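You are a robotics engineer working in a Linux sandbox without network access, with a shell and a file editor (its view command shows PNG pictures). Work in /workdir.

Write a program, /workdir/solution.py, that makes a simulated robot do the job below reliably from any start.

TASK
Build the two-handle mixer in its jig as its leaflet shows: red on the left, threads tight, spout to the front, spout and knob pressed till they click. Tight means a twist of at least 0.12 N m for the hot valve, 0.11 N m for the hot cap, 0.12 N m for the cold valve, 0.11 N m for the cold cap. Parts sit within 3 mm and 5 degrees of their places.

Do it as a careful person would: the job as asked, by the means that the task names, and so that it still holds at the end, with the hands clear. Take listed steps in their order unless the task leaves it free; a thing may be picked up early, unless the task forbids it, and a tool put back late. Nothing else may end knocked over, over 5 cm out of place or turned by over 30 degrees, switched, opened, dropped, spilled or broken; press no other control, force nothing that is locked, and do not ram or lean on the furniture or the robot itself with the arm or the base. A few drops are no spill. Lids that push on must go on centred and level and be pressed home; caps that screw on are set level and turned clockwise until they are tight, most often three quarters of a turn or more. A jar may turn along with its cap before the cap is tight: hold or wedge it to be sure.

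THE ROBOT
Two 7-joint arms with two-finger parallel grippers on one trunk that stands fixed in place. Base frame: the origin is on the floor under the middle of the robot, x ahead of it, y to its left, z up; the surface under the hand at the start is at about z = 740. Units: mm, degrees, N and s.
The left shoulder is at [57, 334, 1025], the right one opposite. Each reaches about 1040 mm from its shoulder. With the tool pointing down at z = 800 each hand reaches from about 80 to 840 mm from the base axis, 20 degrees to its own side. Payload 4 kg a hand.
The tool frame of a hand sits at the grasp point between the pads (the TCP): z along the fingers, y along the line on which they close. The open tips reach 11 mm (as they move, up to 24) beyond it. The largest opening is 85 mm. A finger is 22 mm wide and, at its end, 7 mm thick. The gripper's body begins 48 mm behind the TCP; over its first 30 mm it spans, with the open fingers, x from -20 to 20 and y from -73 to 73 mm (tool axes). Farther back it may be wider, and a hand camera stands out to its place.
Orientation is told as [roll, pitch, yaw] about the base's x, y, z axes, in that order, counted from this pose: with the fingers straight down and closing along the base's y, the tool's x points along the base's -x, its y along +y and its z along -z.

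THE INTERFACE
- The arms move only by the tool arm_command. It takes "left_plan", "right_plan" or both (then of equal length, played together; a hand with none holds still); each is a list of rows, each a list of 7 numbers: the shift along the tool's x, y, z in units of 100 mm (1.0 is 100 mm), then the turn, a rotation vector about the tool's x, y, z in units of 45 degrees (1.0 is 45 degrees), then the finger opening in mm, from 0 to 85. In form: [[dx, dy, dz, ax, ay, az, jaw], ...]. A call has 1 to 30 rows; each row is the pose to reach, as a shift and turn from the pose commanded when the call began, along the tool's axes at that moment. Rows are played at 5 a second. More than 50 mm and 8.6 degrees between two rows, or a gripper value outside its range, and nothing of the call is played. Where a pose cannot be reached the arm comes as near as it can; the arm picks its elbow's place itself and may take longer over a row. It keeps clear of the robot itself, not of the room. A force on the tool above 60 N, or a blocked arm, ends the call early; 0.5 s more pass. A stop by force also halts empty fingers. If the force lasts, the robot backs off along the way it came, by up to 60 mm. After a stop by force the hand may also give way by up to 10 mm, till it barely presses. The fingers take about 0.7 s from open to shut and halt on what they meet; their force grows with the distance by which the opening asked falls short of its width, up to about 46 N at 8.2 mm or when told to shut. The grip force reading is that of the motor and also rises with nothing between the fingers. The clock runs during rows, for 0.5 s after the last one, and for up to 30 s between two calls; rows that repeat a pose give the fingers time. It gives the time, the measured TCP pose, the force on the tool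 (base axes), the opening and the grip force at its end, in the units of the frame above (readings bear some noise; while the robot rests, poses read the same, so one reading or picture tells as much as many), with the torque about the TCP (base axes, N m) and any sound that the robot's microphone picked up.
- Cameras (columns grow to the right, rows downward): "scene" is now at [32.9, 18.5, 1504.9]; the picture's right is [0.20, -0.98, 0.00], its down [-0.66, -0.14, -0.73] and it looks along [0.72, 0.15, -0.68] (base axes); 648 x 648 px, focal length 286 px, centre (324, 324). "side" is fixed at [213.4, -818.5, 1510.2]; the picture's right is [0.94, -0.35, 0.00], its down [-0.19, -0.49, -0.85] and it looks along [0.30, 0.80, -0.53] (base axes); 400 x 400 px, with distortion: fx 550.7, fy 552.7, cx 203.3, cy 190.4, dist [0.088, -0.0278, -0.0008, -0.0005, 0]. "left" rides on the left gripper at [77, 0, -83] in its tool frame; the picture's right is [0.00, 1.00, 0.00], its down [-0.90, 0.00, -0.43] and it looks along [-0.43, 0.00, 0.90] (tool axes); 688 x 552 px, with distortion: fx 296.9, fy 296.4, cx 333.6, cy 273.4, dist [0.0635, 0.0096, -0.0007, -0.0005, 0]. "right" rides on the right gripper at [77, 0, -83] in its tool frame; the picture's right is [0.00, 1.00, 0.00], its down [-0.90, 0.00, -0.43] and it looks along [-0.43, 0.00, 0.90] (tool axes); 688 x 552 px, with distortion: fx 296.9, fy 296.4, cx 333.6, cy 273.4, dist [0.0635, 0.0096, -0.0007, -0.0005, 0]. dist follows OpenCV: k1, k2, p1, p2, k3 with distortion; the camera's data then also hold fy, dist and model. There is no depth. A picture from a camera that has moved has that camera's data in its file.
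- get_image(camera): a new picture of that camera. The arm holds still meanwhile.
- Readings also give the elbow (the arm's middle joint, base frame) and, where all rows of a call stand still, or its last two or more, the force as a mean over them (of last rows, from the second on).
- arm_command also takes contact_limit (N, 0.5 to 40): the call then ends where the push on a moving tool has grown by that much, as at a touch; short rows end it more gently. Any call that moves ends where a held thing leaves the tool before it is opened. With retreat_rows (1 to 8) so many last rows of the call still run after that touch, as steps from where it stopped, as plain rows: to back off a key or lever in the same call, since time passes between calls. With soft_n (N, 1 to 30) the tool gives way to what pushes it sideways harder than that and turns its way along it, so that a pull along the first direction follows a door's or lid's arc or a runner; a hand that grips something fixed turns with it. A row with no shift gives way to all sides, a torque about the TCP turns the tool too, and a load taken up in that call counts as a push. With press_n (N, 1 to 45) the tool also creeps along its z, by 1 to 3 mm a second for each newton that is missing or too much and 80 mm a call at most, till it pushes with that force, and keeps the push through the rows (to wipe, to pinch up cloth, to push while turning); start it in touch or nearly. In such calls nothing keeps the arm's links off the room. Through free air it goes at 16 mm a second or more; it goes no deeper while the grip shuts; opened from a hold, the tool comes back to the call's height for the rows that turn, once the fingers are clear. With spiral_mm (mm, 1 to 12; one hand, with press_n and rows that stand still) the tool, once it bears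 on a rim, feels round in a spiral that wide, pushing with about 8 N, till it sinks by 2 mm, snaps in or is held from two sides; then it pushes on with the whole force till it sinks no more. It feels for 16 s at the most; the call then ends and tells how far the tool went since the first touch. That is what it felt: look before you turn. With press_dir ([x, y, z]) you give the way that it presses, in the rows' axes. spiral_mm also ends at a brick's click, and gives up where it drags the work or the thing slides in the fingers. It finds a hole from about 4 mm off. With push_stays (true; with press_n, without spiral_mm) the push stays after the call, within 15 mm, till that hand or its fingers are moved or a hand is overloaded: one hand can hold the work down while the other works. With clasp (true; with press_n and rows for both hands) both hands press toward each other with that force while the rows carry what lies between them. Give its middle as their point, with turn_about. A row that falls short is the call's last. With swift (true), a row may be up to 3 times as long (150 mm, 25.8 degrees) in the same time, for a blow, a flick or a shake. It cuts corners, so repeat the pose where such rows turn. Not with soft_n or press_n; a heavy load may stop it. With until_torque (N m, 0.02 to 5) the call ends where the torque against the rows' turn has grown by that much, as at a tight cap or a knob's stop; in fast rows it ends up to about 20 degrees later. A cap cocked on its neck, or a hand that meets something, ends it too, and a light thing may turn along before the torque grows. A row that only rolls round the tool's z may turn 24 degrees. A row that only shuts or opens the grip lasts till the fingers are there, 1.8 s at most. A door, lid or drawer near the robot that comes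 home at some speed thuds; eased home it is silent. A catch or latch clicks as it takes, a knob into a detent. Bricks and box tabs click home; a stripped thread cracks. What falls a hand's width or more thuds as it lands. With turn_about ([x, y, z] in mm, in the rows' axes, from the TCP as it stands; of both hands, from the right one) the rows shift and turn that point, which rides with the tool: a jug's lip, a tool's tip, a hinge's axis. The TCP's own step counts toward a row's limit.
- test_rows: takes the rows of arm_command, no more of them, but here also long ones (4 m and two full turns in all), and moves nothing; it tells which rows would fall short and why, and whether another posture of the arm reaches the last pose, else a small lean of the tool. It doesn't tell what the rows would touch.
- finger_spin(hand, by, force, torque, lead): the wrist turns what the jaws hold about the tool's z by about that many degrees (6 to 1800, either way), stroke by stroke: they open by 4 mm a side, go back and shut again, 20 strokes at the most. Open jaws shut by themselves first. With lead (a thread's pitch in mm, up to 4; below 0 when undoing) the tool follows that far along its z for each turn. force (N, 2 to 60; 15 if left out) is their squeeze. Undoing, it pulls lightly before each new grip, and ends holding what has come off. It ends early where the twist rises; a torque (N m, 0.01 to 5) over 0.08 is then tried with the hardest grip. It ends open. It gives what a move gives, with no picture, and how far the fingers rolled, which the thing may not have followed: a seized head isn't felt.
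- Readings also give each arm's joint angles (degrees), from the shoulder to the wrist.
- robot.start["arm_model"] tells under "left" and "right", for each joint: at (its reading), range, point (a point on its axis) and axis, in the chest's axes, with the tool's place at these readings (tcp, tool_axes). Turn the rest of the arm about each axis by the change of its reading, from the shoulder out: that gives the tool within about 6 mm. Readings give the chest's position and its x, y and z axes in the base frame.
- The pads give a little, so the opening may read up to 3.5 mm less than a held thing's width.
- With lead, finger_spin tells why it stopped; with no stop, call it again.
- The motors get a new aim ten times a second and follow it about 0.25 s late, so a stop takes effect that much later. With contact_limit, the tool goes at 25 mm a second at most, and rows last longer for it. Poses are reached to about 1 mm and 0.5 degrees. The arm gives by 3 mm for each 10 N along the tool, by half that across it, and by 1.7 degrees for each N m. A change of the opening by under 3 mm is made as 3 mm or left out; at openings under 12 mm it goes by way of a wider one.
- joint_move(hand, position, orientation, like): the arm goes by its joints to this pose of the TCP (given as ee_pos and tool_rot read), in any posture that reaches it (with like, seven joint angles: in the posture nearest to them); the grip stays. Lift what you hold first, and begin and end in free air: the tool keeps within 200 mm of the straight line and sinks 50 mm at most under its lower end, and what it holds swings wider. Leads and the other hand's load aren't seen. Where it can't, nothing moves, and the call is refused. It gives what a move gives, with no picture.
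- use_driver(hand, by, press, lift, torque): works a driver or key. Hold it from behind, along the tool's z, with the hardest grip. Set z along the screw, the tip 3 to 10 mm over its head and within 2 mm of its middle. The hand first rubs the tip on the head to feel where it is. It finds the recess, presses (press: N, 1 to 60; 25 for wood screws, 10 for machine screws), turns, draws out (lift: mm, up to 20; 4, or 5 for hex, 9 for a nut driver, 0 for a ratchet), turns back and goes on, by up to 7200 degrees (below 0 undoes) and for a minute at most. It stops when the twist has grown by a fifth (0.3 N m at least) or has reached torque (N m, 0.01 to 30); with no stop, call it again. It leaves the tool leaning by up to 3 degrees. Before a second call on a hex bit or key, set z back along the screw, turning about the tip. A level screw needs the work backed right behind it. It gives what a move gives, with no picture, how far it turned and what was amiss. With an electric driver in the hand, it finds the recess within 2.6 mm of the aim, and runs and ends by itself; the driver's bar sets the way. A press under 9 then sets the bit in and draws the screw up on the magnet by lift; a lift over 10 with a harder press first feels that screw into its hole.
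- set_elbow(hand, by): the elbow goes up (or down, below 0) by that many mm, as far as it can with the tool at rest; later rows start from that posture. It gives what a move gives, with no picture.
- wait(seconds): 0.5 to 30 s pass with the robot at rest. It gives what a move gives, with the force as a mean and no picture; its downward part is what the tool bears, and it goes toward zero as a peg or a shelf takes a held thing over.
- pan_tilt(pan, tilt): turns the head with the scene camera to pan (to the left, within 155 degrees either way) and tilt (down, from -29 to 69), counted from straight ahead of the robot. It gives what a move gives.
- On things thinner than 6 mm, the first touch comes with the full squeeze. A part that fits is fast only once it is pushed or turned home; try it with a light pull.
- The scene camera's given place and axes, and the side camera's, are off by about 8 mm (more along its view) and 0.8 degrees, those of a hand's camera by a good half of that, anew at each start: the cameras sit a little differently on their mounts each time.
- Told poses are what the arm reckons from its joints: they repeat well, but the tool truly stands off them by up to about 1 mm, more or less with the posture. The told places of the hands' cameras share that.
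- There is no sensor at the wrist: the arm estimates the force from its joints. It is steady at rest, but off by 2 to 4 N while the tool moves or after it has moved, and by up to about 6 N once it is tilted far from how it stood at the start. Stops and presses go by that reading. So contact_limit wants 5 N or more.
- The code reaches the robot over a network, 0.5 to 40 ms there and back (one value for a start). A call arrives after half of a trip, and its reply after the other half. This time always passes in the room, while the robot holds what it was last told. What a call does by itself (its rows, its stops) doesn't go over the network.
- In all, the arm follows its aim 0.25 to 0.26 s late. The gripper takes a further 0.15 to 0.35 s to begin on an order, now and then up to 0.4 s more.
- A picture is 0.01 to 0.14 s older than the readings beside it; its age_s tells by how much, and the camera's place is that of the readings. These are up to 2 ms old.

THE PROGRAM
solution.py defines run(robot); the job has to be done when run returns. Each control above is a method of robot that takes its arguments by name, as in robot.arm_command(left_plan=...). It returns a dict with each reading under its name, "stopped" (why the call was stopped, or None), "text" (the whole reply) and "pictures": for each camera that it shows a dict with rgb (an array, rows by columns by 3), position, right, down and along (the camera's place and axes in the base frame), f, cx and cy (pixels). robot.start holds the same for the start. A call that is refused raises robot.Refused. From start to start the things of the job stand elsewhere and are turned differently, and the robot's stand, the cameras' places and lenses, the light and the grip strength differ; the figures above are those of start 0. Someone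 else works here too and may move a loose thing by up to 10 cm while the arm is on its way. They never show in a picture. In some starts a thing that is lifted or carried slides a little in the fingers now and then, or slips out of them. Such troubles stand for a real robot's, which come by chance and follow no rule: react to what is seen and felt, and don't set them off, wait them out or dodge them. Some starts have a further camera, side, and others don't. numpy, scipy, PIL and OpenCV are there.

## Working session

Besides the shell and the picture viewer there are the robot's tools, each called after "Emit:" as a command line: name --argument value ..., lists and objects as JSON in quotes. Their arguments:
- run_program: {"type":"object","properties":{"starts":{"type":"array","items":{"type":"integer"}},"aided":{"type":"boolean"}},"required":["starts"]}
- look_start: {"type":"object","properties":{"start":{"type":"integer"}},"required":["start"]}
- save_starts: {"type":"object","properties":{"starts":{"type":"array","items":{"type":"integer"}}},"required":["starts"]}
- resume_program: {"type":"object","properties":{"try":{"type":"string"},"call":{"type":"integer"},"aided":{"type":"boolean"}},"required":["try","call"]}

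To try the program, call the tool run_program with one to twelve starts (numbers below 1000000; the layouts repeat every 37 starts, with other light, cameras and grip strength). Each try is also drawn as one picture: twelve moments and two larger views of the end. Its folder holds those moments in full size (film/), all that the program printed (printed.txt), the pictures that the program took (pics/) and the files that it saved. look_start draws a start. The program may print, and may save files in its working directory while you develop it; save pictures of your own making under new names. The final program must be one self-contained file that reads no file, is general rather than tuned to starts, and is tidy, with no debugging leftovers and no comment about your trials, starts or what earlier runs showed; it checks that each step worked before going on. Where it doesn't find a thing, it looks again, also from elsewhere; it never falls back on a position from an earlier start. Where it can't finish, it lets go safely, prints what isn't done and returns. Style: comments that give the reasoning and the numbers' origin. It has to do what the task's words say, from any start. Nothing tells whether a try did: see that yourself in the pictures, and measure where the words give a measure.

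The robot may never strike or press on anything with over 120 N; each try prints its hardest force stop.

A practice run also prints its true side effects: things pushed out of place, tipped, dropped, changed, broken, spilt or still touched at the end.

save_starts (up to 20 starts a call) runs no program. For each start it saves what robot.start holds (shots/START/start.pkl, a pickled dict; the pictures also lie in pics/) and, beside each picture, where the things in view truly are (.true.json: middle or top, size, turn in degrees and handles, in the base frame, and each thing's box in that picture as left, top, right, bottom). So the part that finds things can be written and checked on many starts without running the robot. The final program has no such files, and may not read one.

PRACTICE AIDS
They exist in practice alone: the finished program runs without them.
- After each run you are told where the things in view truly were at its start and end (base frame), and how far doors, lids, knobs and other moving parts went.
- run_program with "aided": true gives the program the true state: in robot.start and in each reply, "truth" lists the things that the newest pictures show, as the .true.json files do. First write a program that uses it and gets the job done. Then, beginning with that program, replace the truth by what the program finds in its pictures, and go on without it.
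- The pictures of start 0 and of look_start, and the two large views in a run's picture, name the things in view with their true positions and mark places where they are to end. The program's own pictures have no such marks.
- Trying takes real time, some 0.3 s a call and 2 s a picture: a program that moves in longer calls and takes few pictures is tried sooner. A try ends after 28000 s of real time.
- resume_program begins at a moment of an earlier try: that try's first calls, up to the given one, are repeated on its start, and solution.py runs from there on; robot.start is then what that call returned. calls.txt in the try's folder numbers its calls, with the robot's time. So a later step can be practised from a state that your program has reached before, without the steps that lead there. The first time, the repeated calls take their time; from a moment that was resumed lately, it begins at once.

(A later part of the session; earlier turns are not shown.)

```bash
cd /workdir; cat src/h_job.py
```

```text
# ------------------------------------------------------------------------------------------
# The job.
# ------------------------------------------------------------------------------------------
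ATTEMPTS = 12
# Where the hands look for parts, in the work frame: the first five cover the board.
LOOKOUTS = [(-90, 250), (90, 250), (-110, 0), (-90, -250), (90, -250),
            (55, 45), (55, -45), (150, 0), (-260, 150), (-260, -150),
            (-100, 450), (-100, -450), (100, 450), (100, -450)]
TWIST = 0.35  # N m: the torque reading wanders by up to 0.3 while the wrist turns


class Job:
    def __init__(self, robot):
        self.readings = dict(robot.start)
        self.arms = [Arm(robot, self.readings, name) for name in ("left", "right")]
        self.scene = None
        self.busy = None      # the arm that isn't parked
        self.load = None      # what it holds, in the tool's frame
        self.origin = None    # the tool's pose and the grip with which that was taken
        self.last_seen = {}   # where each kind of part went missing
        self.trying = []      # the poses at which the present attempt has looked, taken and put
        self.turned = {}      # how far each threaded part has been turned
        self.fast = set()     # the parts that are tight or have clicked
        self.done = []

    @property
    def held(self):
        """What the hand holds, in the base frame, as a list of one or none."""
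        return [self.load.at(self.busy.pose @ self.load.pose)] if self.load else []

    # Getting about.
    def go(self, arm, tool):
        if self.busy is not arm or (arm.contorted and not self.load):
            self.park()
        self.busy = arm
        travel(arm, self.scene, tool, self.load)

    def park(self):
        """The arm's posture depends on the way it came: its elbow drifts outward over time, and a
        hand that has leant far may come back with its wrist bent the wrong way round."""
        arm = self.busy
        if not arm:
            return
        try:
            travel(arm, self.scene, arm.parking)
        except Trouble:  # a move by the joints may sink 50 mm, so it begins over everything
            high = raised(arm.aim, HIGHEST_WAY - arm.aim[2, 3])
            arm.play(arm.way(arm.aim, arm.within_reach(high)))
        if not arm.parked: print("unwind", arm.name)  # DEV
        arm.unwind()
        self.busy = None

    def look_at(self, point, distance, count, arms=None, subject=None):
        views = []
        stops = viewpoints(arms or self.arms, self.scene, point, distance, count, subject)
        for arm, tool in sorted(stops, key=lambda stop: stop[0].roll(stop[1])):
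            if self.busy is not arm:
                self.park()
            arm.jaw = OPEN
            self.go(arm, tool)
            self.trying.append(tool)
            views.append(arm.look())
        return views

    def look_closely(self, thing, arm=None):
        """Two views from near by, taken with this arm if it can."""
        where = thing.centre, 45 + thing.shape.radius, 2
        return (arm and self.look_at(*where, [arm], thing)) or self.look_at(*where, None, thing)

    # Finding things.
    def survey(self):
        """Find the board with the head, then calibrate each hand's camera on it and look for
        the parts."""
        self.park()
        for arm in self.arms:
            arm.move(arm.parking)
            arm.unwind()
        for pan, nod in ((0, 42), (20, 36), (-20, 36), (0, 55)):
            self.arms[0].call("pan_tilt", pan=pan, tilt=nod)
            picture = self.arms[0].call("get_image", camera="scene")["pictures"]["scene"]
            work = find_board(View(picture))
            if work is None:
                continue
            self.scene = scene = Scene(work, self.scene.mounted if self.scene else ())
            views = []
            for arm in self.arms:
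                own = self.look_at(apply(scene.work, PORT_TOP * Z), 130, 5, [arm])
                for x, y in LOOKOUTS[:5]:
                    if (y + 1) * arm.side > 0:
                        own += self.look_at(apply(scene.work, (x, y, 0)), 200, 2, [arm])
                fit = calibrate(arm, scene, own)
                print("calibrated", arm.name, round(fit, 2), scene.work[:3, 3])  # DEV
                if fit < 0.4:  # a true fit gives 0.55 or more
                    scene.adrift = True
                    break
                views += own
            else:
                search(self.missing(), scene, views)
                print("missing", self.missing())  # DEV
                return
            self.park()
        raise Trouble("the board wasn't found")

    def missing(self):
        kinds = [step.kind for step in STEPS if step.name not in self.scene.mounted]
        for thing in self.scene.loose:
            kinds.remove(thing.kind)
        return kinds

    def lose(self, part, point):
        self.scene.loose = [thing for thing in self.scene.loose if thing.tag is not part.tag]
        self.last_seen[part.kind] = point

    def find(self, step):
        """The part for the step. An unknown one is sought where it was last, then all over."""
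        scene, views = self.scene, []
        last = self.last_seen.get(step.kind, scene.work[:3, 3]) * [1, 1, 0] + scene.work[2, 3] * Z
        places = sorted(apply(scene.work, np.c_[LOOKOUTS, np.zeros(len(LOOKOUTS))]),
                        key=lambda place: np.linalg.norm(place - last))
        for place, count in [(last, 3)] + [(place, 2) for place in places]:
            if step.kind not in self.missing():
                break
            # A ring stands in for whatever may lie there, to get views past the body.
            stand_in = Thing("ring", shifted(*place))
            views = views[-5:] + self.look_at(place, 190, count, None, stand_in)
            for thing in list(scene.loose):
                near = views_of(thing.sample, views, scene.things(thing), 3)
                if (len(near) > 1
                        and likeness(refine(thing, near), near, scene.things()) < LIKELY / 2):
                    self.lose(thing, thing.centre)
            self.seek_on_seat(step, views)
            if step.name in scene.mounted:
                return None
            search(self.missing(), scene, views)
        parts = [thing for thing in scene.loose if thing.kind == step.kind]
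        if not parts:
            scene.mirages = []
            raise Lost(f"the {step.name} wasn't found")
        seat = apply(scene.work, (step.x, step.y, step.home))
        return min(parts, key=lambda part: np.linalg.norm((part.centre - seat)[:2]))

    def seated(self, step):
        """The step's mounted part, in the base frame."""
        return self.scene.placed(self.scene.mounted[step.name])[0]

    def on_seat(self, step, views, heights):
        """The step's part fitted over its seat from these heights above home, how far above home
        it is, and its likeness."""
        scene, others = self.scene, self.scene.things() + self.held
        part = self.seated(step) if step.name in scene.mounted else Thing(step.kind, None)
        leans = [np.eye(4)]
        if step.kind in ("rod", "knob"):
            leans += [turned_about(ROD_PIVOT, towards(side), ROD_LEAN)
                      for side in range(0, 360, 45)]
        poses = [scene.work @ lean @ shifted(step.x, step.y, step.home + height) @ spin
                 for lean in leans for height in heights
                 for spin in spins(step.kind, PERIOD.get(step.kind, 0))]
        play = 0.5 if step.kind in ("rod", "knob", "spout") else 0.1
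        rise = 0.3 if step.kind == "rod" else 2
        spread = play, play, rise, 2 * play, 2 * play, 5
        part = best_fit(part, poses, views, others, spread=spread)
        return part, part.pose[2, 3] - scene.work[2, 3] - step.home, likeness(part, views, others)

    def seek_on_seat(self, step, views):
        """A part that was let go over its seat may have got there, or be stuck on the way."""
        seat = Thing(step.kind, self.scene.work @ shifted(step.x, step.y, step.home))
        views = views_of(seat.sample[seat.sample[:, 2] > seat.centre[2]], views, [], 3)
        if len(views) > 1:
            heights = np.arange(0, step.entry - step.home + 3, 3)
            part, height, score = self.on_seat(step, views, heights)
            if score > 1.2 * LIKELY and height < step.proud + 2:
                self.mount(step, part)
            elif score > 1.2 * LIKELY:
                self.scene.loose.append(part)

    def mount(self, step, part):
        """Note the part as sitting on its seat. Only rod, knob and spout have play to lean."""
        seen = inv(self.scene.work) @ part.pose
        height = step.home + step.proud * (step.name not in self.fast)
        pose = shifted(step.x, step.y, height) @ turned(Z, heading(seen[:3, 0]))
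        if step.kind in ("rod", "knob"):
            top = apply(seen, part.shape.high[2] * Z)
            lean = turned_about(ROD_PIVOT, rotation_vector(swing(Z, top - ROD_PIVOT)))
            pose = lean @ pose
            if step.kind == "knob":
                self.scene.mounted["rod"].pose = lean @ shifted(step.x, step.y, ROD_FOOT)
        elif step.kind == "spout":
            pose = raised(seen, height - seen[2, 3])
        self.scene.mounted[step.name] = part.at(pose)

    def measure(self, step, views=None):
        """Refit a mounted part, from near by if the views leave a doubt. Returns how far above
        home it is."""
        for views in (views, None):
            views = views or self.look_closely(self.seated(step))
            track(self.scene, views)
            part, height, score = self.on_seat(step, views, {0, step.proud})
            print("measure", step.name, round(height, 1), round(score, 2), "off", apply(inv(self.scene.work), part.centre)[:2] - (step.x, step.y), "yaw", round(heading(part.pose[:3, 0]), 1), self.scene.work[:2, 3])  # DEV
            # The thin rod's outline finds more edges by chance.
            if score > (1 if step is ROD else 0.7) * LIKELY and height < step.proud + 2.5:
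                self.mount(step, part)
                return height
        del self.scene.mounted[step.name]
        self.lose(part, part.centre)
        raise Trouble(f"the {step.name} isn't on its seat")

    # Carrying.
    def bring(self, step, part):
        """Take the part to its seat, or to where it can be taken better."""
        scene = self.scene
        plan, _ = plan_step(self.arms, scene, part, step, self.arms)
        views = self.look_closely(part, plan and plan.arm)
        self.last_seen.setdefault(part.kind, part.centre)
        part = relocate(part, scene, views)
        if not part:
            raise Trouble(f"the {step.name} isn't where it was")
        # The arm that has looked shares its errors with the pictures, so it has the first turn.
        for arm in sorted(self.arms, key=lambda arm: arm is not self.busy):
            plan, direct = plan_step(self.arms, scene, part, step, [arm])
            if plan:
                break
        else:
            scene.loose.remove(part)
            scene.mirages.append(part)
            raise Trouble(f"the hands can't get at the {step.name}")
        print("plan", step.name, direct, arm.name, round(plan.cost, 1), part.centre, round(tilt(part.pose)), "lean", round(angle((plan.take @ plan.grasp)[:3, 2], -Z)), round(angle((plan.put @ plan.grasp)[:3, 2], -Z)))  # DEV
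        goal = self.pick(part, plan, views)
        if direct:
            self.come_forward(arm)
            self.insert(step, plan, goal)
        else:
            self.set_down(arm, plan.put @ plan.grasp, plan.grip)

    def reach_in(self, arm, tool):
        """The last of the way to a grasp. A touch just short of it is the table under the tips."""
        self.trying.append(tool)
        arm.move(backed_off(tool, 22))
        short = arm.feel(tool)
        if short > 3.5:
            raise Trouble("something is in the fingers' way")
        if short > 1.2:
            arm.move(backed_off(arm.aim, 1))

    @staticmethod
    def grasp(arm, grip, name, jaw=0):
        arm.grip(jaw)
        if not grip.narrow - 3.5 < arm.gap < grip.wide + 2:  # the pads give by up to 3.5 mm
            raise Trouble(f"the {name} isn't between the fingers")

    def let_go(self, arm, grip):
        """Open well clear of the part, as far as its neighbours allow, and back away. Pads that
        spring open give it a twist, so they first ease off in steps. The gripper makes no step
        under 3 mm, and none at an opening under 12."""
        points = self.scene.obstacles()
        for more in (-1, 3.6, 3.6) if arm.gap > 13 else ():
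            arm.grip(arm.gap + more)

        def roomy(boxes):
            return floor_clearance(self.scene, arm.pose, boxes) > 2 and all(
                hand_clearance(backed_off(arm.pose, back), boxes[:4], points) > 5
                for back in (0, 15, 30, APPROACH))

        plays = [play for play in (24, 18, 13) if roomy(hand_boxes(grip.wide + play))]
        arm.grip(grip.wide + max(plays + [grip.play]))
        arm.move(backed_off(arm.aim, APPROACH), 15)

    def pick(self, part, plan, views):
        """Take the part and lift it. Returns the pose that the plan is to give it."""
        scene, arm, grip = self.scene, plan.arm, plan.grip
        arm.jaw = grip.wide + grip.play
        self.go(arm, backed_off(plan.take @ plan.grasp, APPROACH))
        view, others = arm.look(), scene.things(part)
        seen = settled(refine(part, views + [view], others, (2, 2, 2, 2, 2, 2), (3, 2, 1.5)), scene)
        fit = agreement(refine(seen, [view], others, (0.3,) * 6, (3, 2)), [view], others)
        print("  before", round(fit, 2), seen.centre - part.centre)  # DEV
        self.lose(part, part.centre)
        if fit < 0.12:  # bare board gives about 0.05
            raise Trouble(f"the {part.kind} has been moved")
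        tool = seen.pose @ inv(part.pose) @ plan.take @ plan.grasp
        self.reach_in(arm, tool)
        self.grasp(arm, grip, part.kind)
        x, _, z = (inv(arm.pose) @ tool)[:3, 3]
        held = inv(plan.take @ plan.grasp) @ part.pose
        if grip is HANDLE_GRIP:  # its arms centre it on the pads
            x = 0
        if grip is VALVE_GRIP:  # the pads turn the hexagon to their liking
            held = inv(plan.grasp) @ turned(Z, 30 if arm.gap < 24 else 0)
        self.load, self.origin = Thing(part.kind, shifted(x, 0, z) @ held), (tool, grip)
        out = way_out(scene, seen)
        if out[2] < LIFT - 1:
            arm.feel(arm.within_reach(shifted(*out) @ arm.aim))
        arm.move(arm.within_reach(raised(arm.aim, LIFT)), 12)
        return plan.put @ plan.grasp @ held

    def come_forward(self, arm):
        """The hands can hardly get at the strip behind the jig, so a part from the back of the
        board is carried round beside the jig and not over that strip."""
        x, y, _ = apply(inv(self.scene.work) @ arm.aim, self.load.centre)
        shift = self.scene.work[:3, :3] @ (-x, np.copysign(max(180 - abs(y), 0), y), 0)
< truncated lines 302-369 >
...         if step.kind == "knob":
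                seat = shifted(*(self.sight_rod(arm) - seat[:3, 3])[:2]) @ seat
            if step.kind == "rod":
                self.sight_foot(arm)
            tool = seat @ inv(self.load.pose)
            arm.move(raised(tool, depth + HOVER - 2))
            if self.lower(arm, tool, near, may_search=not aimed):
                break
            arm.move(raised(arm.aim, tool[2, 3] + depth + HOVER - arm.aim[2, 3]), 12)
        else:
            raise Trouble(f"the {step.name} won't go in")
        part, self.load = self.load, None
        self.mount(step, part.at(scene.work @ shifted(step.x, step.y, step.home)
                                 @ turned(Z, heading(goal[:3, 0]))))
        self.let_go(arm, plan.grip)
        self.measure(step, None if step.kind in ("rod", "spout") else [arm.look()])

    def set_down(self, arm, tool, grip):
        self.go(arm, raised(tool, LIFT))
        self.lower(arm, tool, 7)
        part, self.load = self.load, None
        self.last_seen[part.kind] = apply(arm.pose, part.centre)
        self.let_go(arm, grip)

    def recover(self):
        """Leave the hand empty and in free air. A part that it still holds goes back to where it
        was taken or, failing that, straight down."""
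        arm = self.busy
        if self.load and arm.gap > 2.5:
            tool, grip = self.origin
            if self.scene.adrift:  # its place has slid too; a front corner is clear of the jig
                corner = apply(self.scene.work, (-80, 280 * arm.side, 0))
                tool = shifted(*(corner - tool[:3, 3])[:2]) @ tool
            with suppress(Trouble):
                arm.move(arm.within_reach(raised(arm.aim, 20)), 10)
                if arm.gap > 2.5:  # by now, fingers that have lost it are shut
                    return self.set_down(arm, tool, grip)
        if self.load and arm.gap > 2.5:
            with suppress(Trouble):
                arm.feel(raised(arm.aim, TABLE_TOP - arm.aim[2, 3]))
        if self.load:
            self.last_seen[self.load.kind], self.load = arm.pose[:3, 3], None
        if arm:
            with suppress(Trouble):
                arm.grip(max(arm.jaw, arm.gap + 14))
                arm.move(arm.within_reach(backed_off(arm.aim, APPROACH)), 10)
            if arm.contorted:
                with suppress(Trouble):
                    self.park()

    # Making parts fast.
    def screw(self, step):
        """Turn the part clockwise, stroke by stroke, till the thread's end stops it."""
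        scene, grip = self.scene, GRIPS[step.kind][0]
        part = scene.mounted[step.name]
        hexagon = grip is VALVE_GRIP
        home = shifted(step.x, step.y, step.home) @ turned(Z, heading(part.pose[:3, 0]))
        arm, grasp, stroke = plan_turning(
            self.arms, scene, part.at(scene.work @ home), grip,
            range(30, 360, 60) if hexagon else range(0, 360, 20), 60 if hexagon else 10, 300)
        print("screw", step.name, arm.name, stroke, round(angle(grasp[:3, 2], -Z)))  # DEV
        opening, length = grip.wide + grip.play, 360 * step.proud / step.pitch
        total, stops = self.turned.get(step.name, 0), []
        most = max(total, length) + 360

        def tool(turn, total):
            height = max(1 - total / length, 0) * step.proud
            return raised(scene.work @ home, height) @ turned(Z, -turn) @ grasp

        def between(start, end):
            return np.linspace(start, end, int(abs(end - start) / ROW_TURN) + 2)[1:]

        def twist(start, end, **options):
            """Returns how far into the stroke the hand got, and whether the torque stopped it."""
            poses = [tool(turn, total + turn) for turn in between(start, end)]
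            stopped = arm.play(poses, **options)
            if stopped and "torque" not in stopped:
                raise Trouble(f"the {arm.name} arm stopped: {stopped}")
            across = (inv(scene.work @ home) @ arm.pose @ inv(grasp))[:3, 0]
            print("  stroke", round(total + wrap(-heading(across) - stroke / 2) + stroke / 2), "stopped" if stopped else "", arm.gap)  # DEV
            return wrap(-heading(across) - stroke / 2) + stroke / 2, bool(stopped)

        def valve_stroke():
            """A tight valve's corners pry the fingers apart, which takes 0.22 N m or more: a
            squeeze of 20 N on 11 mm. Near the thread's end the hand goes in short bits, lest the
            pads jump a corner."""
            self.grasp(arm, grip, step.name, grip.narrow - 5)
            width, made, stopped, free_run = arm.gap, 0, False, length - 20 - total
            while made < stroke - 3 and arm.gap < width + 1:
                width = min(width, arm.gap)
                if made < free_run - 10 and not stopped:
                    made, stopped = twist(made, min(free_run, stroke), until_torque=TWIST)
                else:
                    made, stopped = twist(made, min(made + 10, stroke))
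            return made, arm.gap >= width + 1

        def cap_stroke():
            """The joints' friction may end a turn too, but not three times in a row."""
            self.grasp(arm, grip, step.name)
            made = 0
            while made < stroke - 5:
                made, stopped = twist(made, stroke, until_torque=TWIST)
                stops.extend([total + made] * stopped)
                if len(stops) > 2 and stops[-1] - stops[-3] < 70:
                    return made, True
            return made, False

        def next_stroke(made):
            arm.grip(opening)
            arm.follow([tool(turn, total) for turn in between(made, 0)])

        arm.jaw = opening
        self.go(arm, backed_off(tool(0, total), APPROACH))
        track(scene, [arm.look()])
        self.reach_in(arm, tool(0, total))
        while True:
            made, tight = valve_stroke() if hexagon else cap_stroke()
            total = self.turned[step.name] = total + made
            if tight or total > most:
                break
            next_stroke(made)
        if tight and not hexagon:
            # A stopped hand swings back a little and may undo the cap or the valve under it, so
            # the last turn runs its course. The pads slip at about 0.3 N m: well over what is
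            # asked, and too little to harm a thread.
            next_stroke(made)
            self.grasp(arm, grip, step.name)
            twist(0, 30)
        arm.grip(opening)
        arm.move(backed_off(arm.aim, APPROACH), 15)
        # If the stop didn't come where the thread ends, the part's height has to tell.
        if not (tight and abs(total - length) < 120) and self.measure(step) > 1.2:
            raise Trouble(f"the {step.name} isn't tight")
        self.fast.add(step.name)
        self.mount(step, self.seated(step))

    def click(self, step, arm):
        """Press harder and harder till the click is heard. Small steps of force let pads that
        begin to slip go only a few millimetres."""
        at_rest, point = arm.push, apply(arm.pose, tip_reach(arm.gap) * Z)
        for force in range(12, 46, 3):
            stopped = arm.press(force, point)
            sunk = point[2] - apply(arm.pose, tip_reach(arm.gap) * Z)[2]
            print("  press", force, arm.reading("ft_force"), apply(arm.pose, tip_reach(arm.gap) * Z) - point, self.readings.get("clicked"))  # DEV
            if self.readings["clicked"]:
                self.fast.add(step.name)
            if self.readings["clicked"] or stopped or sunk > 5:
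                break
        arm.ease(at_rest)

    def press_knob(self, step):
        """The knob clicks only while it is straight on the rod, and a push on its top cocks it
        unless the pushing face is level. So the pads hold it; they pass on 23 to 31 N. If that
        is too little, the flat of the shut fingers takes over."""
        self.hold_knob(step)
        if step.name not in self.fast:
            self.touch_knob(step)

    def touch_knob(self, step):
        """Lay the shut fingers on the knob, draw the rod upright by it, and press it if it hasn't
        clicked yet."""
        knob = self.seated(step)
        top = apply(knob.pose, knob.shape.high[2] * Z)
        arm, tool = plan_knob_touch(self.arms, self.scene, knob, top, step.name not in self.fast)
        print("touch knob", arm.name, top, round(angle(tool[:3, 2], -Z)))  # DEV
        arm.jaw = 0
        self.go(arm, raised(tool, 25))
        arm.move(raised(tool, 8))
        arm.feel(raised(tool, -3))
        arm.move(shifted(*(apply(self.scene.work, ROD_PIVOT) - top)[:2]) @ arm.aim, 1)
        if step.name not in self.fast:
            self.click(step, arm)
        arm.move(raised(arm.aim, LIFT), 15)
        self.measure(step)

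    def hold_knob(self, step):
        """Take the knob, stand the rod upright by it, and press it if it hasn't clicked yet."""
        knob = self.seated(step)
        upright = turned_about(apply(self.scene.work, ROD_PIVOT),
                               rotation_vector(swing(knob.pose[:3, 2], Z)))
        plan = plan_move(self.arms, self.scene, knob,
                         Berths(spun(upright @ knob.pose, range(0, 360, 10)), 0, 1))
        if not plan:  # the spout may leave no room for the fingers
            return self.touch_knob(step)
        arm, grip, tool = plan.arm, plan.grip, plan.take @ plan.grasp
        print("hold knob", arm.name, round(plan.cost, 1), round(tilt(knob.pose), 1), "lean", round(angle(tool[:3, 2], -Z)))  # DEV
        arm.jaw = grip.wide + grip.play
        self.go(arm, backed_off(tool, APPROACH))
        self.reach_in(arm, tool)
        self.grasp(arm, grip, step.name)
        arm.move(upright @ tool, 2)
        self.mount(step, knob.at(upright @ knob.pose))
        if step.name not in self.fast:
            self.click(step, arm)
        self.let_go(arm, grip)
        self.measure(step)

    def stand_up_rod(self, step):
        for _ in range(3):
            if tilt(self.seated(step).pose) > ROD_LEAN / 2:
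                self.hold_knob(step)

    def press_spout(self, step):
        """Held from above at the start of its bend, the spout follows the hand's turn and is
        pressed along its axis. It is turned to the front first: once home it is stiff."""
        scene, spout, grip = self.scene, self.seated(step), SPOUT_TOP_GRIP
        height = step.home + step.proud * (step.name not in self.fast)
        front = scene.work @ shifted(step.x, step.y, height) @ turned(Z, 180)
        off = self.swivel(step)
        arm, grasp = plan_spout_press(self.arms, scene, spout, (front, front @ turned(Z, off)))
        print("spout", arm.name, round(off), round(angle(grasp[:3, 2], -Z)))  # DEV
        arm.jaw = grip.wide + grip.play
        tool = front @ turned(Z, off) @ grasp
        self.go(arm, backed_off(tool, APPROACH))
        self.reach_in(arm, tool)
        self.grasp(arm, grip, step.name)
        arm.follow([front @ turned(Z, turn) @ grasp
                    for turn in np.linspace(off, 0, int(abs(off) / 5) + 2)[1:]])
        self.mount(step, spout.at(front))
        if step.name not in self.fast:
            self.click(step, arm)
        self.let_go(arm, grip)
        self.measure(step)

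    def swivel(self, step):
        """How far the mounted part is turned from pointing to the front."""
        return wrap(heading(self.scene.mounted[step.name].pose[:3, 0]) - 180, PERIOD[step.kind])

    def check_square(self, step):
        """A handle may turn a little as it is let go; once seated it turns only with its valve, so
        one that is askew has to come off again. One picture tells its turn to 3 degrees and a
        close look to 2, which are taken off the 5 that are allowed."""
        if abs(self.swivel(step)) > 2:
            self.measure(step)
        if abs(self.swivel(step)) > 3:
            self.scene.loose.append(self.seated(step))
            del self.scene.mounted[step.name]
            raise Trouble(f"the {step.name} is askew")

    def install(self, step):
        self.readings["clicked"], searches = False, 0
        self.scene.mirages, self.scene.tried = [], []
        for attempt in range(ATTEMPTS):
            self.trying = []
            try:
                if self.scene.adrift:
                    self.survey()
                if attempt and step.name in self.scene.mounted:
                    self.measure(step)
                part = step.name not in self.scene.mounted and self.find(step)
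                if part:
                    self.bring(step, part)
                if step.name not in self.scene.mounted:
                    continue
                if step.pitch:
                    self.screw(step)
                if step.kind == "handle" and attempt < ATTEMPTS / 2:
                    self.check_square(step)
                if step.clicks and step.name not in self.fast:
                    (self.press_knob if step.kind == "knob" else self.press_spout)(step)
                    if step.name not in self.fast:
                        raise Trouble(f"the {step.name} didn't click")
                if step.kind == "knob":
                    self.stand_up_rod(step)
                if step.kind == "spout" and abs(self.swivel(step)) > 3:
                    self.press_spout(step)
                    raise Trouble("the spout didn't point to the front")
                self.last_seen.pop(step.kind, None)
                self.done.append(step.name)
                return
            except Trouble as trouble:
                print(f"{step.name}: {trouble}")
                self.scene.tried += self.trying
                self.recover()
                searches += isinstance(trouble, Lost)
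                if searches == 2:
                    break
        raise Trouble(f"gave up on the {step.name}")

    def inspect(self):
        """A last look at all that shows of the mixer; the valves are under their shrouds."""
        views = self.look_at(apply(self.scene.work, 110 * Z), 130, 4)
        for step in STEPS[2:]:
            try:
                self.measure(step, views)
                if step.kind == "knob":  # the spout's click may have toppled the rod
                    self.stand_up_rod(step)
            except Trouble as trouble:
                print(f"{step.name}: {trouble}")
                self.recover()
            if step.name not in self.scene.mounted:
                self.done.remove(step.name)


def run(robot):
    job = Job(robot)
    try:
        job.survey()
        for step in STEPS:
            job.install(step)
        job.inspect()
    except Exception as trouble:  # whatever it is, the hands are to let go
        print(__import__("traceback").format_exc())  # DEV
        print(f"Stopped: {trouble}.")
        job.recover()
    with suppress(Trouble):
        job.park()
    left = [step.name for step in STEPS if step.name not in job.done]
    print(f"Not done: {', '.join(left)}." if left else "The mixer is built.")
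```

```bash
cd /workdir; sed -n 296,385p src/h_job.py
```

```text
    def come_forward(self, arm):
        """The hands can hardly get at the strip behind the jig, so a part from the back of the
        board is carried round beside the jig and not over that strip."""
        x, y, _ = apply(inv(self.scene.work) @ arm.aim, self.load.centre)
        shift = self.scene.work[:3, :3] @ (-x, np.copysign(max(180 - abs(y), 0), y), 0)
        via = shifted(*shift) @ arm.aim
        if (x > 70 and arm.effort(via) < np.inf
                and room_gauge(self.scene, arm.gap, self.load)(via) > 10):
            self.go(arm, via)

    def lower(self, arm, tool, near, may_search=True):
        """Feel down to this pose or a little beyond, and round the rim if that is in the way.
        Returns whether the tool ends near the pose."""
        self.trying.append(tool)
        at_rest = arm.push
        short = arm.feel(raised(tool, -2)) - 2
        print("  lower", round(short, 1))  # DEV
        if short > near and may_search:
            arm.spiral()
            arm.ease(at_rest)
            short = arm.feel(raised(arm.aim, tool[2, 3] - 2 - arm.aim[2, 3])) - 2
            print("  spiral", round(short, 1), arm.pose[:3, 3] - tool[:3, 3])  # DEV
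        arm.ease(at_rest)
        return short <= near

    def sight_rod(self, arm):
        """The rod's tip as it stands now: it may topple in its guide at any time. The knob in the
        hand would hide it, so the camera steps aside."""
        aside = arm.aim[:3, :3] @ (25 * CAMERA_DOWN)
        arm.move(arm.within_reach(shifted(*aside * np.sign(aside[2])) @ arm.aim))
        rod, _, score = self.on_seat(ROD, [arm.look()], [0])
        print("  rod", round(score, 2), apply(inv(self.scene.work) @ rod.pose, 95 * Z), "was", apply(self.scene.mounted["rod"].pose, 95 * Z))  # DEV
        if score > 0.7 * LIKELY:
            self.mount(ROD, rod)
        return apply(self.seated(ROD).pose, rod.shape.high[2] * Z)

    def sight_foot(self, arm):
        """The rod swings easily in the pads, and their own camera looks along it. So the other
        hand looks how it hangs over the guide. Only the way from there to the guide is taken
        from these pictures, which leaves out the errors of both arms."""
        scene, work, load, (rod,) = self.scene, self.scene.work, self.load, self.held
        hand = Thing("hand", arm.pose, hand_shape(arm.gap))
        scene.loose += [hand, rod]
        self.busy = self.load = None
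        try:
            helpers = [other for other in self.arms if other is not arm]
            views = self.look_at(rod.pose[:3, 3], 130, 2, helpers, rod)
            self.park()
            track(scene, views)
            collar, others = apply(rod.pose, COLLAR * Z), scene.things(rod)
            poses = [scene.work @ inv(work) @ turned_about(collar, arm.pose[:3, 1], swung)
                     @ rod.pose for swung in range(-15, 16)]
            seen = best_fit(rod, poses, views, others, spread=(2, 2, 1, 2, 2, 1))
            print("  foot", len(views), round(likeness(seen, views, others), 2), apply(inv(scene.work), seen.pose[:3, 3]), "was", apply(inv(work), rod.pose[:3, 3]), "tilt", round(tilt(seen.pose), 1), (scene.work - work)[:2, 3])  # DEV
            if len(views) > 1 and likeness(seen, views, others) > LIKELY:
                load = load.at(inv(arm.pose) @ work @ inv(scene.work) @ seen.pose)
        finally:
            del scene.loose[-2:]
            scene.work, self.busy, self.load = work, arm, load

    def insert(self, step, plan, goal):
        """Lower the held part onto its seat, let go, and look that it is there. Two parts can't
        feel round for their places and are aimed anew instead: the knob would drag the rod along,
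        and the rod would swing in the pads."""
        scene, arm, goal = self.scene, plan.arm, inv(self.scene.work) @ goal
        depth = step.entry - goal[2, 3]
        near = np.clip(depth - 13, 3.5, 16)  # a part that is 13 mm on slides the rest by itself
        aimed = step.kind in ("knob", "rod")
        for _ in range(4 if aimed else 2):
            self.go(arm, raised(scene.work @ goal, depth + HOVER) @ inv(self.load.pose))
            track(scene, [arm.look()], self.held)
            seat = scene.work @ goal
            if step.kind == "knob":
                seat = shifted(*(self.sight_rod(arm) - seat[:3, 3])[:2]) @ seat
            if step.kind == "rod":
                self.sight_foot(arm)
            tool = seat @ inv(self.load.pose)
            arm.move(raised(tool, depth + HOVER - 2))
            if self.lower(arm, tool, near, may_search=not aimed):
                break
            arm.move(raised(arm.aim, tool[2, 3] + depth + HOVER - arm.aim[2, 3]), 12)
        else:
            raise Trouble(f"the {step.name} won't go in")
        part, self.load = self.load, None
        self.mount(step, part.at(scene.work @ shifted(step.x, step.y, step.home)
                                 @ turned(Z, heading(goal[:3, 0]))))
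        self.let_go(arm, plan.grip)
        self.measure(step, None if step.kind in ("rod", "spout") else [arm.look()])
```

```bash
cd /workdir; cat src/b_vision.py
```

```text
# ------------------------------------------------------------------------------------------
# Vision. Chrome mirrors whatever is near, so things are known by their edges: a shape is laid
# over several pictures at once, and colour only tells the painted parts from each other.
# ------------------------------------------------------------------------------------------
DIRECTIONS = 8     # edge directions that the search tells apart
SEARCH_STEP = 2.0  # and the places


def screened(points, eye, things):
    """Which of the points the things hide from the eye."""
    hidden = np.zeros(len(points), bool)
    if len(points):
        rays = unit(eye - points)
        for thing in things:
            aside = np.linalg.norm(np.cross(thing.centre - points, rays), axis=1)
            if aside.min() < thing.shape.radius:
                local = inv(thing.pose)
                hidden |= thing.shape.hides(apply(local, points + 1.5 * rays), apply(local, eye))
    return hidden


class View:
    """A picture from a hand's camera, or from the head's if no arm is given."""

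    def __init__(self, picture, arm=None):
        self.arm = arm
        self.tool, self.opening = (arm.pose, arm.gap) if arm else (None, None)
        self.rgb = np.ascontiguousarray(picture["rgb"])
        self.size = np.array(self.rgb.shape[1::-1])
        self.focal = np.array([picture["f"], picture.get("fy", picture["f"])])
        self.middle = np.array([picture["cx"], picture["cy"]]) - 0.5  # told from a pixel's corner
        self.distortion = picture.get("dist", np.zeros(5))
        self.told = shifted(*picture["position"])
        self.told[:3, :3] = np.stack([picture[axis] for axis in ("right", "down", "along")], 1)

    @property
    def camera(self):
        return self.told @ self.arm.mount if self.arm else self.told

    def pixels(self, points):
        """Where points given in the camera's frame show."""
        k1, k2, p1, p2, _ = self.distortion
        depth = np.maximum(points[..., 2], 1.0)
        x, y = np.clip(points[..., 0] / depth, -3, 3), np.clip(points[..., 1] / depth, -3, 3)
        r2 = x * x + y * y
        grow = 1 + k1 * r2 + k2 * r2 * r2
        return self.middle + self.focal * np.stack(
            [x * grow + 2 * p1 * x * y + p2 * (r2 + 2 * x * x),
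             y * grow + 2 * p2 * x * y + p1 * (r2 + 2 * y * y)], -1)

    def project(self, points):
        return self.pixels(apply(inv(self.camera), points))

    def shows(self, points, margin=None):
        """Which points lie in the picture and not behind the hand."""
        uv = self.project(points)
        border = 6 + (margin or 0)
        inside = ((uv > border) & (uv < self.size - 1 - border)).all(-1)
        to_tool = inv(self.tool)
        eye = apply(to_tool, self.camera[:3, 3])
        rays = apply(to_tool, points) - eye + 1e-9
        margin = self.arm.mount_doubt if margin is None else margin
        for low, high in both_halves(hand_boxes(self.opening)[:5]):
            ends = np.stack([(low - margin - eye) / rays, (high + margin - eye) / rays])
            enter, leave = ends.min(0).max(-1), ends.max(0).min(-1)
            inside &= ~((enter < leave) & (enter < 1) & (leave > 0))
        return inside

    @cached_property
    def image(self):
        """The square root evens out the contrast between shadow and light."""
        roots = cv2.GaussianBlur(np.sqrt(self.rgb.astype(np.float32) + 4), (0, 0), 0.8)
        return (1024 * roots).astype(np.int16)

    def gradient(self):
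        """Size and direction of the colour gradient."""
        smooth = cv2.GaussianBlur(self.image.astype(np.float32), (0, 0), 0.6)
        gx, gy = (cv2.Sobel(smooth, -1, *order) / 8 for order in ((1, 0), (0, 1)))
        xx, yy, xy = (np.einsum("ijk,ijk->ij", a, b) for a, b in ((gx, gx), (gy, gy), (gx, gy)))
        size = np.sqrt((xx + yy + np.hypot(xx - yy, 2 * xy)) / 2)
        return size, np.arctan2(2 * xy, xx - yy) / 2

    @cached_property
    def grain(self):
        """Most of a picture is bare board or table, so the median gradient is its noise."""
        return max(float(np.median(self.gradient()[0][:self.size[1] // 2])), 38.0)

    @cached_property
    def edges(self):
        """Thin edges, from 0 (grain, soft shadows) to 255 (sharp and clear)."""
        size, direction = self.gradient()
        u, v = np.meshgrid(*(np.arange(n, dtype=np.float32) for n in self.size))
        du, dv = np.cos(direction), np.sin(direction)
        beside = {k: cv2.remap(size, u + k * du, v + k * dv, cv2.INTER_LINEAR)
                  for k in (-3, -1, 1, 3)}
        height = (size - np.minimum(beside[-3], beside[3])) / self.grain
        crest = (size >= beside[-1]) & (size > beside[1])
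        return (255 * crest * np.clip((height - 1.5) / 3, 0, 1)).astype(np.uint8)

    @cached_property
    def edge_maps(self):
        """For each direction, how near an edge of about that direction is, from 0 to 255.
        The slack is what SEARCH_STEP makes in pixels on the table."""
        slack = SEARCH_STEP * 0.8 * self.focal[0] / (self.camera[2, 3] - TABLE_TOP)
        slack = np.clip(slack, 1.5, 3.5)
        reach = np.arange(-int(2 * slack), int(2 * slack) + 1)
        maps, direction = [], self.gradient()[1]
        for k in range(DIRECTIONS):
            agree = np.cos(direction - k * np.pi / DIRECTIONS) ** 2
            found = (self.edges * np.clip((agree - 0.72) / 0.2, 0, 1)).astype(np.uint8)
            for axis in (0, 1):
                fading = [cv2.convertScaleAbs(found, alpha=np.exp(-0.5 * (d / slack) ** 2))
                          for d in reach]
                found = np.max([np.roll(image, d, axis) for image, d in zip(fading, reach)], 0)
            maps.append(found)
        return np.array(maps)

    @cached_property
    def paints(self):
        """For each pixel, one bit for each material whose colour it has. Colours are logarithms
        of red and blue over green, less the board's, which takes out the light's and the camera's
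        cast. So measured, the table and the knob lie at (0.1, -0.2), wood at (0.3, -0.5), brass
        at (0.35, -1.2), red at (1.3, -0.3) and blue at (-0.5, 0.5); the limits lie between."""
        r, g, b = cv2.split(np.log((cv2.GaussianBlur(self.rgb, (0, 0), 0.8) + np.float32(3))
                                   / (self.arm.board_colour + 3).astype(np.float32)))
        x, y = r - g, b - g
        red = x + 0.45 * y > 0.25
        blue = (y > 0.2) | ((y > 0.03) & (y + 0.6 * x > 0.09))
        grey = ~red & ~blue & (y > -0.36)
        # A cap's white letter is a thin stroke in which even the weakest channel is bright.
        weakest = np.log(self.rgb.min(2) + np.float32(10))
        stroke = cv2.morphologyEx(weakest, cv2.MORPH_TOPHAT, np.ones((11, 11))) > 0.5
        letter = ndimage.maximum_filter(stroke, 9)
        maps = {HOLE: ~letter, LETTER: letter, CHROME: grey, RED: red, BLUE: blue,
                BRASS: ~red & (y < -0.55), WOOD: ~red & (y < -0.3) & (y > -0.8),
                WHITE: grey & (y < -0.07) & (g > -0.45)}
        return sum(found.astype(np.uint8) << material for material, found in maps.items())

    def strangeness(self, known, points):
        """How many edges that the known things don't account for lie round each point: their
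        length in a square of 30 mm, in units of its side."""
        edges = self.edges.copy()
        for thing in known:
            cloud = apply(inv(self.camera) @ thing.pose, thing.shape.cloud)
            uv = self.pixels(cloud[cloud[:, 2] > 30]).astype(np.int32)
            for u, v in uv[((uv > -5) & (uv < self.size + 5)).all(1)].tolist():
                cv2.circle(edges, (u, v), 4, 0, -1)
        total = cv2.integral(edges) / 255
        half = 15 * self.focal[0] / np.linalg.norm(points - self.camera[:3, 3], axis=1)[:, None]
        (u0, v0), (u1, v1) = (np.clip(self.project(points) + d, 0, self.size).astype(int).T
                              for d in (-half, half))
        return (total[v1, u1] - total[v0, u1] - total[v1, u0] + total[v0, u0]) / (2 * half[:, 0])

    def sample(self, image, uv):
        u, v = np.clip(np.round(uv), 0, self.size - 1).astype(int).T
        return image[v.T, u.T]

    def hidden(self, points, others):
        return ~self.shows(points) | screened(points, self.camera[:3, 3], others)

    def outline(self, thing, others=()):
        """The thing's visible edge points (in its own frame), their pixels, the edges' normals
        in the picture, and their lengths in pixels."""
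        shape = thing.shape
        drawn = shape.outline(apply(inv(thing.pose), self.camera[:3, 3]))
        drawn = drawn[~self.hidden(apply(thing.pose, shape.edge_points[drawn]), others)]
        points = shape.edge_points[drawn]
        to_camera = inv(self.camera) @ thing.pose
        uv = self.pixels(apply(to_camera, points))
        step = 2 * (self.pixels(apply(to_camera, points + shape.edge_steps[drawn] / 2)) - uv)
        return points, uv, unit(step[:, ::-1] * [-1, 1]), np.linalg.norm(step, axis=1)

    def nearest_edges(self, uv, normals, reach):
        """For each pixel the offset along its normal to the likeliest edge within reach, and
        how clear (0 to 1) that edge is."""
        offsets = np.arange(-reach - 3, reach + 3.01, 0.5)
        lines = uv[:, None] + offsets[:, None] * normals[:, None]
        along = (normals[:, ::-1] * [-1, 1])[:, None]
        rows = [cv2.remap(self.image, (lines + k * along).astype(np.float32), None,
                          cv2.INTER_CUBIC, borderMode=cv2.BORDER_REPLICATE).astype(np.float32)
                for k in (-1.5, 0, 1.5)]
        profile = sum(rows) / 3
        slope = np.linalg.norm(profile[:, 2:] - profile[:, :-2], axis=2)
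        sideways = np.linalg.norm(rows[2] - rows[0], axis=2)[:, 5:-5] / 3
        left, mid, right = slope[:, 3:-5], slope[:, 4:-4], slope[:, 5:-3]
        height = (mid - np.minimum(slope[:, :-8], slope[:, 8:])) / self.grain
        clear = (np.clip((height - 1.0) / 3, 0, 1) * (mid >= left) * (mid > right)
                 * np.clip(2 - 3.5 * sideways / (mid + 1e-6), 0, 1))
        offsets = offsets[5:-5] + 0.25 * (left - right) / np.minimum(left - 2 * mid + right, -1e-6)
        pick = np.argmax(clear * mid ** 0.3 * np.exp(-np.minimum((offsets / reach) ** 2, 9)), 1)
        index = np.arange(len(uv))
        return offsets[index, pick], clear[index, pick]


def solve(things, views, to_camera, x, spread, reaches, update, others):
    """Edge fit of parameters x, which are expected within the spread of 0. The things are given
    in one frame, which to_camera(x, view) takes to a camera's and update(x) to the base's.
    Each round looks for edges within a shorter reach."""
    spread = np.asarray(spread, float)
    for reach in reaches:
        pairs, frame = [], update(x)
        for thing, view in itertools.product(things, views):
            placed = thing.at(frame @ thing.pose)
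            points, uv, normals, length = view.outline(
                placed, [other for other in others if other.tag is not thing.tag])
            if len(points):
                offset, clear = view.nearest_edges(uv, normals, reach)
                pairs.append((view, apply(thing.pose, points), uv + offset[:, None] * normals,
                              normals, clear * np.minimum(length, 5) / 5))
        if not pairs:
            break

        def misses(x):
            return np.concatenate([
                ((view.pixels(apply(to_camera(x, view), points)) - edge) * normals).sum(1)
                for view, points, edge, normals, _ in pairs])

        trust = np.concatenate([pair[-1] for pair in pairs])
        miss = misses(x)
        slopes = np.stack([(misses(x + 0.01 * e) - miss) / 0.01 for e in np.eye(len(x))], 1)
        step = np.zeros(len(x))
        for _ in range(6):  # reweighted least squares: stray edges lose their say
            weight = trust / (1 + ((miss + slopes @ step) / (0.3 * reach)) ** 2)
            step = -np.linalg.solve(slopes.T * weight @ slopes + np.diag(spread ** -2),
                                    slopes.T @ (weight * miss) + x / spread ** 2)
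        x = x + step
    update(x)
    return x


def refine(thing, views, others=(), spread=(5, 5, 5, 10, 10, 10), reaches=(4, 3, 2, 1.5, 1.5)):
    """The thing moved to where it fits the pictures best. spread is how far it may be off,
    along and about the base's axes through its centre."""
    pivot = shifted(*thing.centre)
    rest = inv(pivot) @ thing.pose
    to_view = {view: inv(view.camera) for view in views}

    def pose(x):
        return pivot @ shifted(*x[:3]) @ turned(x[3:]) @ rest

    x = solve([thing.at(np.eye(4))], views, lambda x, view: to_view[view] @ pose(x), np.zeros(6),
              spread, reaches, pose, others)
    return thing.at(pose(x))


def best_fit(thing, poses, views, others, **how):
    """The thing refined from whichever of the four most promising poses ends best."""
    poses = sorted(poses, key=lambda pose: -agreement(thing.at(pose), views, others))[:4]
    fits = [refine(thing.at(pose), views, others, **how) for pose in poses]
    return max(fits, key=lambda fit: agreement(fit, views, others))


def support(things, views, others):
    """How many pixels of the things' visible outline have an edge under them, and of how many."""
    found = total = 0.0
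    for thing, view in itertools.product(things, views):
        points, uv, normals, length = view.outline(
            thing, [other for other in others if other.tag is not thing.tag])
        if len(points):
            offset, clear = view.nearest_edges(uv, normals, 2.0)
            found += length @ (clear * np.exp(-np.minimum((offset / 1.3) ** 2, 9)))
            total += length.sum()
    return found, total


def agreement(thing, views, others=()):
    """The share of the thing's visible outline that has an edge under it."""
    found, total = support([thing], views, others)
    return found / max(total, 40.0)  # under 40 pixels of outline prove little


def likeness(thing, views, others=()):
    """The agreement of the outline, lessened by the share of the surface that is off colour."""
    others = [other for other in others if other.tag is not thing.tag]
    right = []
    for view in views:
        eye = apply(inv(thing.pose), view.camera[:3, 3]) - thing.shape.centre
        _, _, faces, paint = sketch(thing.shape, tuple(np.round(8 * unit(eye))))
        faces = apply(thing.pose, faces)
        seen = ~view.hidden(faces, others)
        u, v = np.round(view.project(faces[seen])).astype(int).T
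        right += list(view.paints[v, u] >> paint[seen] & 1)
    return agreement(thing, views, others) * sum(right) / max(len(right), 4)


@cache
def sketch(shape, direction):
    """A few points of the outline as seen from a direction, the edges' ways there, and a few
    points of the surface with their paint."""
    eye = shape.centre + 250 * unit(np.array(direction))
    drawn = shape.outline(eye)
    facing = (shape.normals * unit(eye - shape.points)).sum(1)
    faces = np.flatnonzero((facing > 0.3) & (shape.paint < PLAIN))
    faces = faces[~shape.hides(shape.points[faces] + 1.2 * shape.normals[faces], eye)]
    length = np.linalg.norm(np.cross(shape.edge_steps[drawn], unit(eye - shape.centre)), axis=1)

    def spread(indices, weights, count):
        total = np.cumsum(weights)
        return indices[np.searchsorted(total, (np.arange(count) + 0.5) / count * total[-1])]

    area, paint = (facing * shape.areas)[faces], shape.paint[faces]
    drawn = spread(drawn, length, 64)
    faces = spread(faces, area / np.bincount(paint, area)[paint], 24)  # each paint counts alike
    return (shape.edge_points[drawn], shape.edge_steps[drawn],
            shape.points[faces], shape.paint[faces])


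def slide(shape, poses, views, reach):
    """Slide the shape over the table from each pose, by up to reach either way.
    Returns each pose's best score and that pose moved to its best place."""
    steps = np.arange(-reach, reach + 0.1, SEARCH_STEP)
    shifts = np.stack(np.meshgrid(steps, steps, [0.0]), -1).reshape(-1, 3)
    centre = apply(poses[0], shape.centre)
    edge_score = paint_score = 0.0
    for view in views:
        width, area = view.size[0], view.size.prod()
        to_camera = inv(view.camera) @ poses
        eyes = np.round(8 * unit(inv(to_camera)[:, :3, 3] - shape.centre))
        sketches = [sketch(shape, tuple(eye)) for eye in eyes]
        points, ways, faces, paint = map(np.array, zip(*sketches))
        uv, ahead, face_uv = (
            view.pixels(local @ to_camera[:, :3, :3].transpose(0, 2, 1) + to_camera[:, None, :3, 3])
            for local in (points, points + ways / 2, faces))
        way = ahead - uv
        sector = np.round(np.arctan2(way[..., 0], -way[..., 1]) / np.pi * DIRECTIONS) % DIRECTIONS
        moves = (np.round(view.project(centre + shifts) - view.project(centre)) @ (1, width))

        def slid(maps, pixels, layer=0):
            index = (layer * area + np.round(pixels) @ (1, width)).astype(np.int32)
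            return maps.take(index[..., None] + moves.astype(np.int32), mode="clip")

        edge_score += slid(view.edge_maps, uv, sector).mean(1) / 255 / len(views)
        right = slid(view.paints, face_uv) >> paint[..., None].astype(np.uint8) & 1
        paint_score += right.mean(1) / len(views)
    score = edge_score * paint_score ** 2
    best = poses.copy()
    best[:, :3, 3] += shifts[score.argmax(1)]
    return score.max(1), best
```

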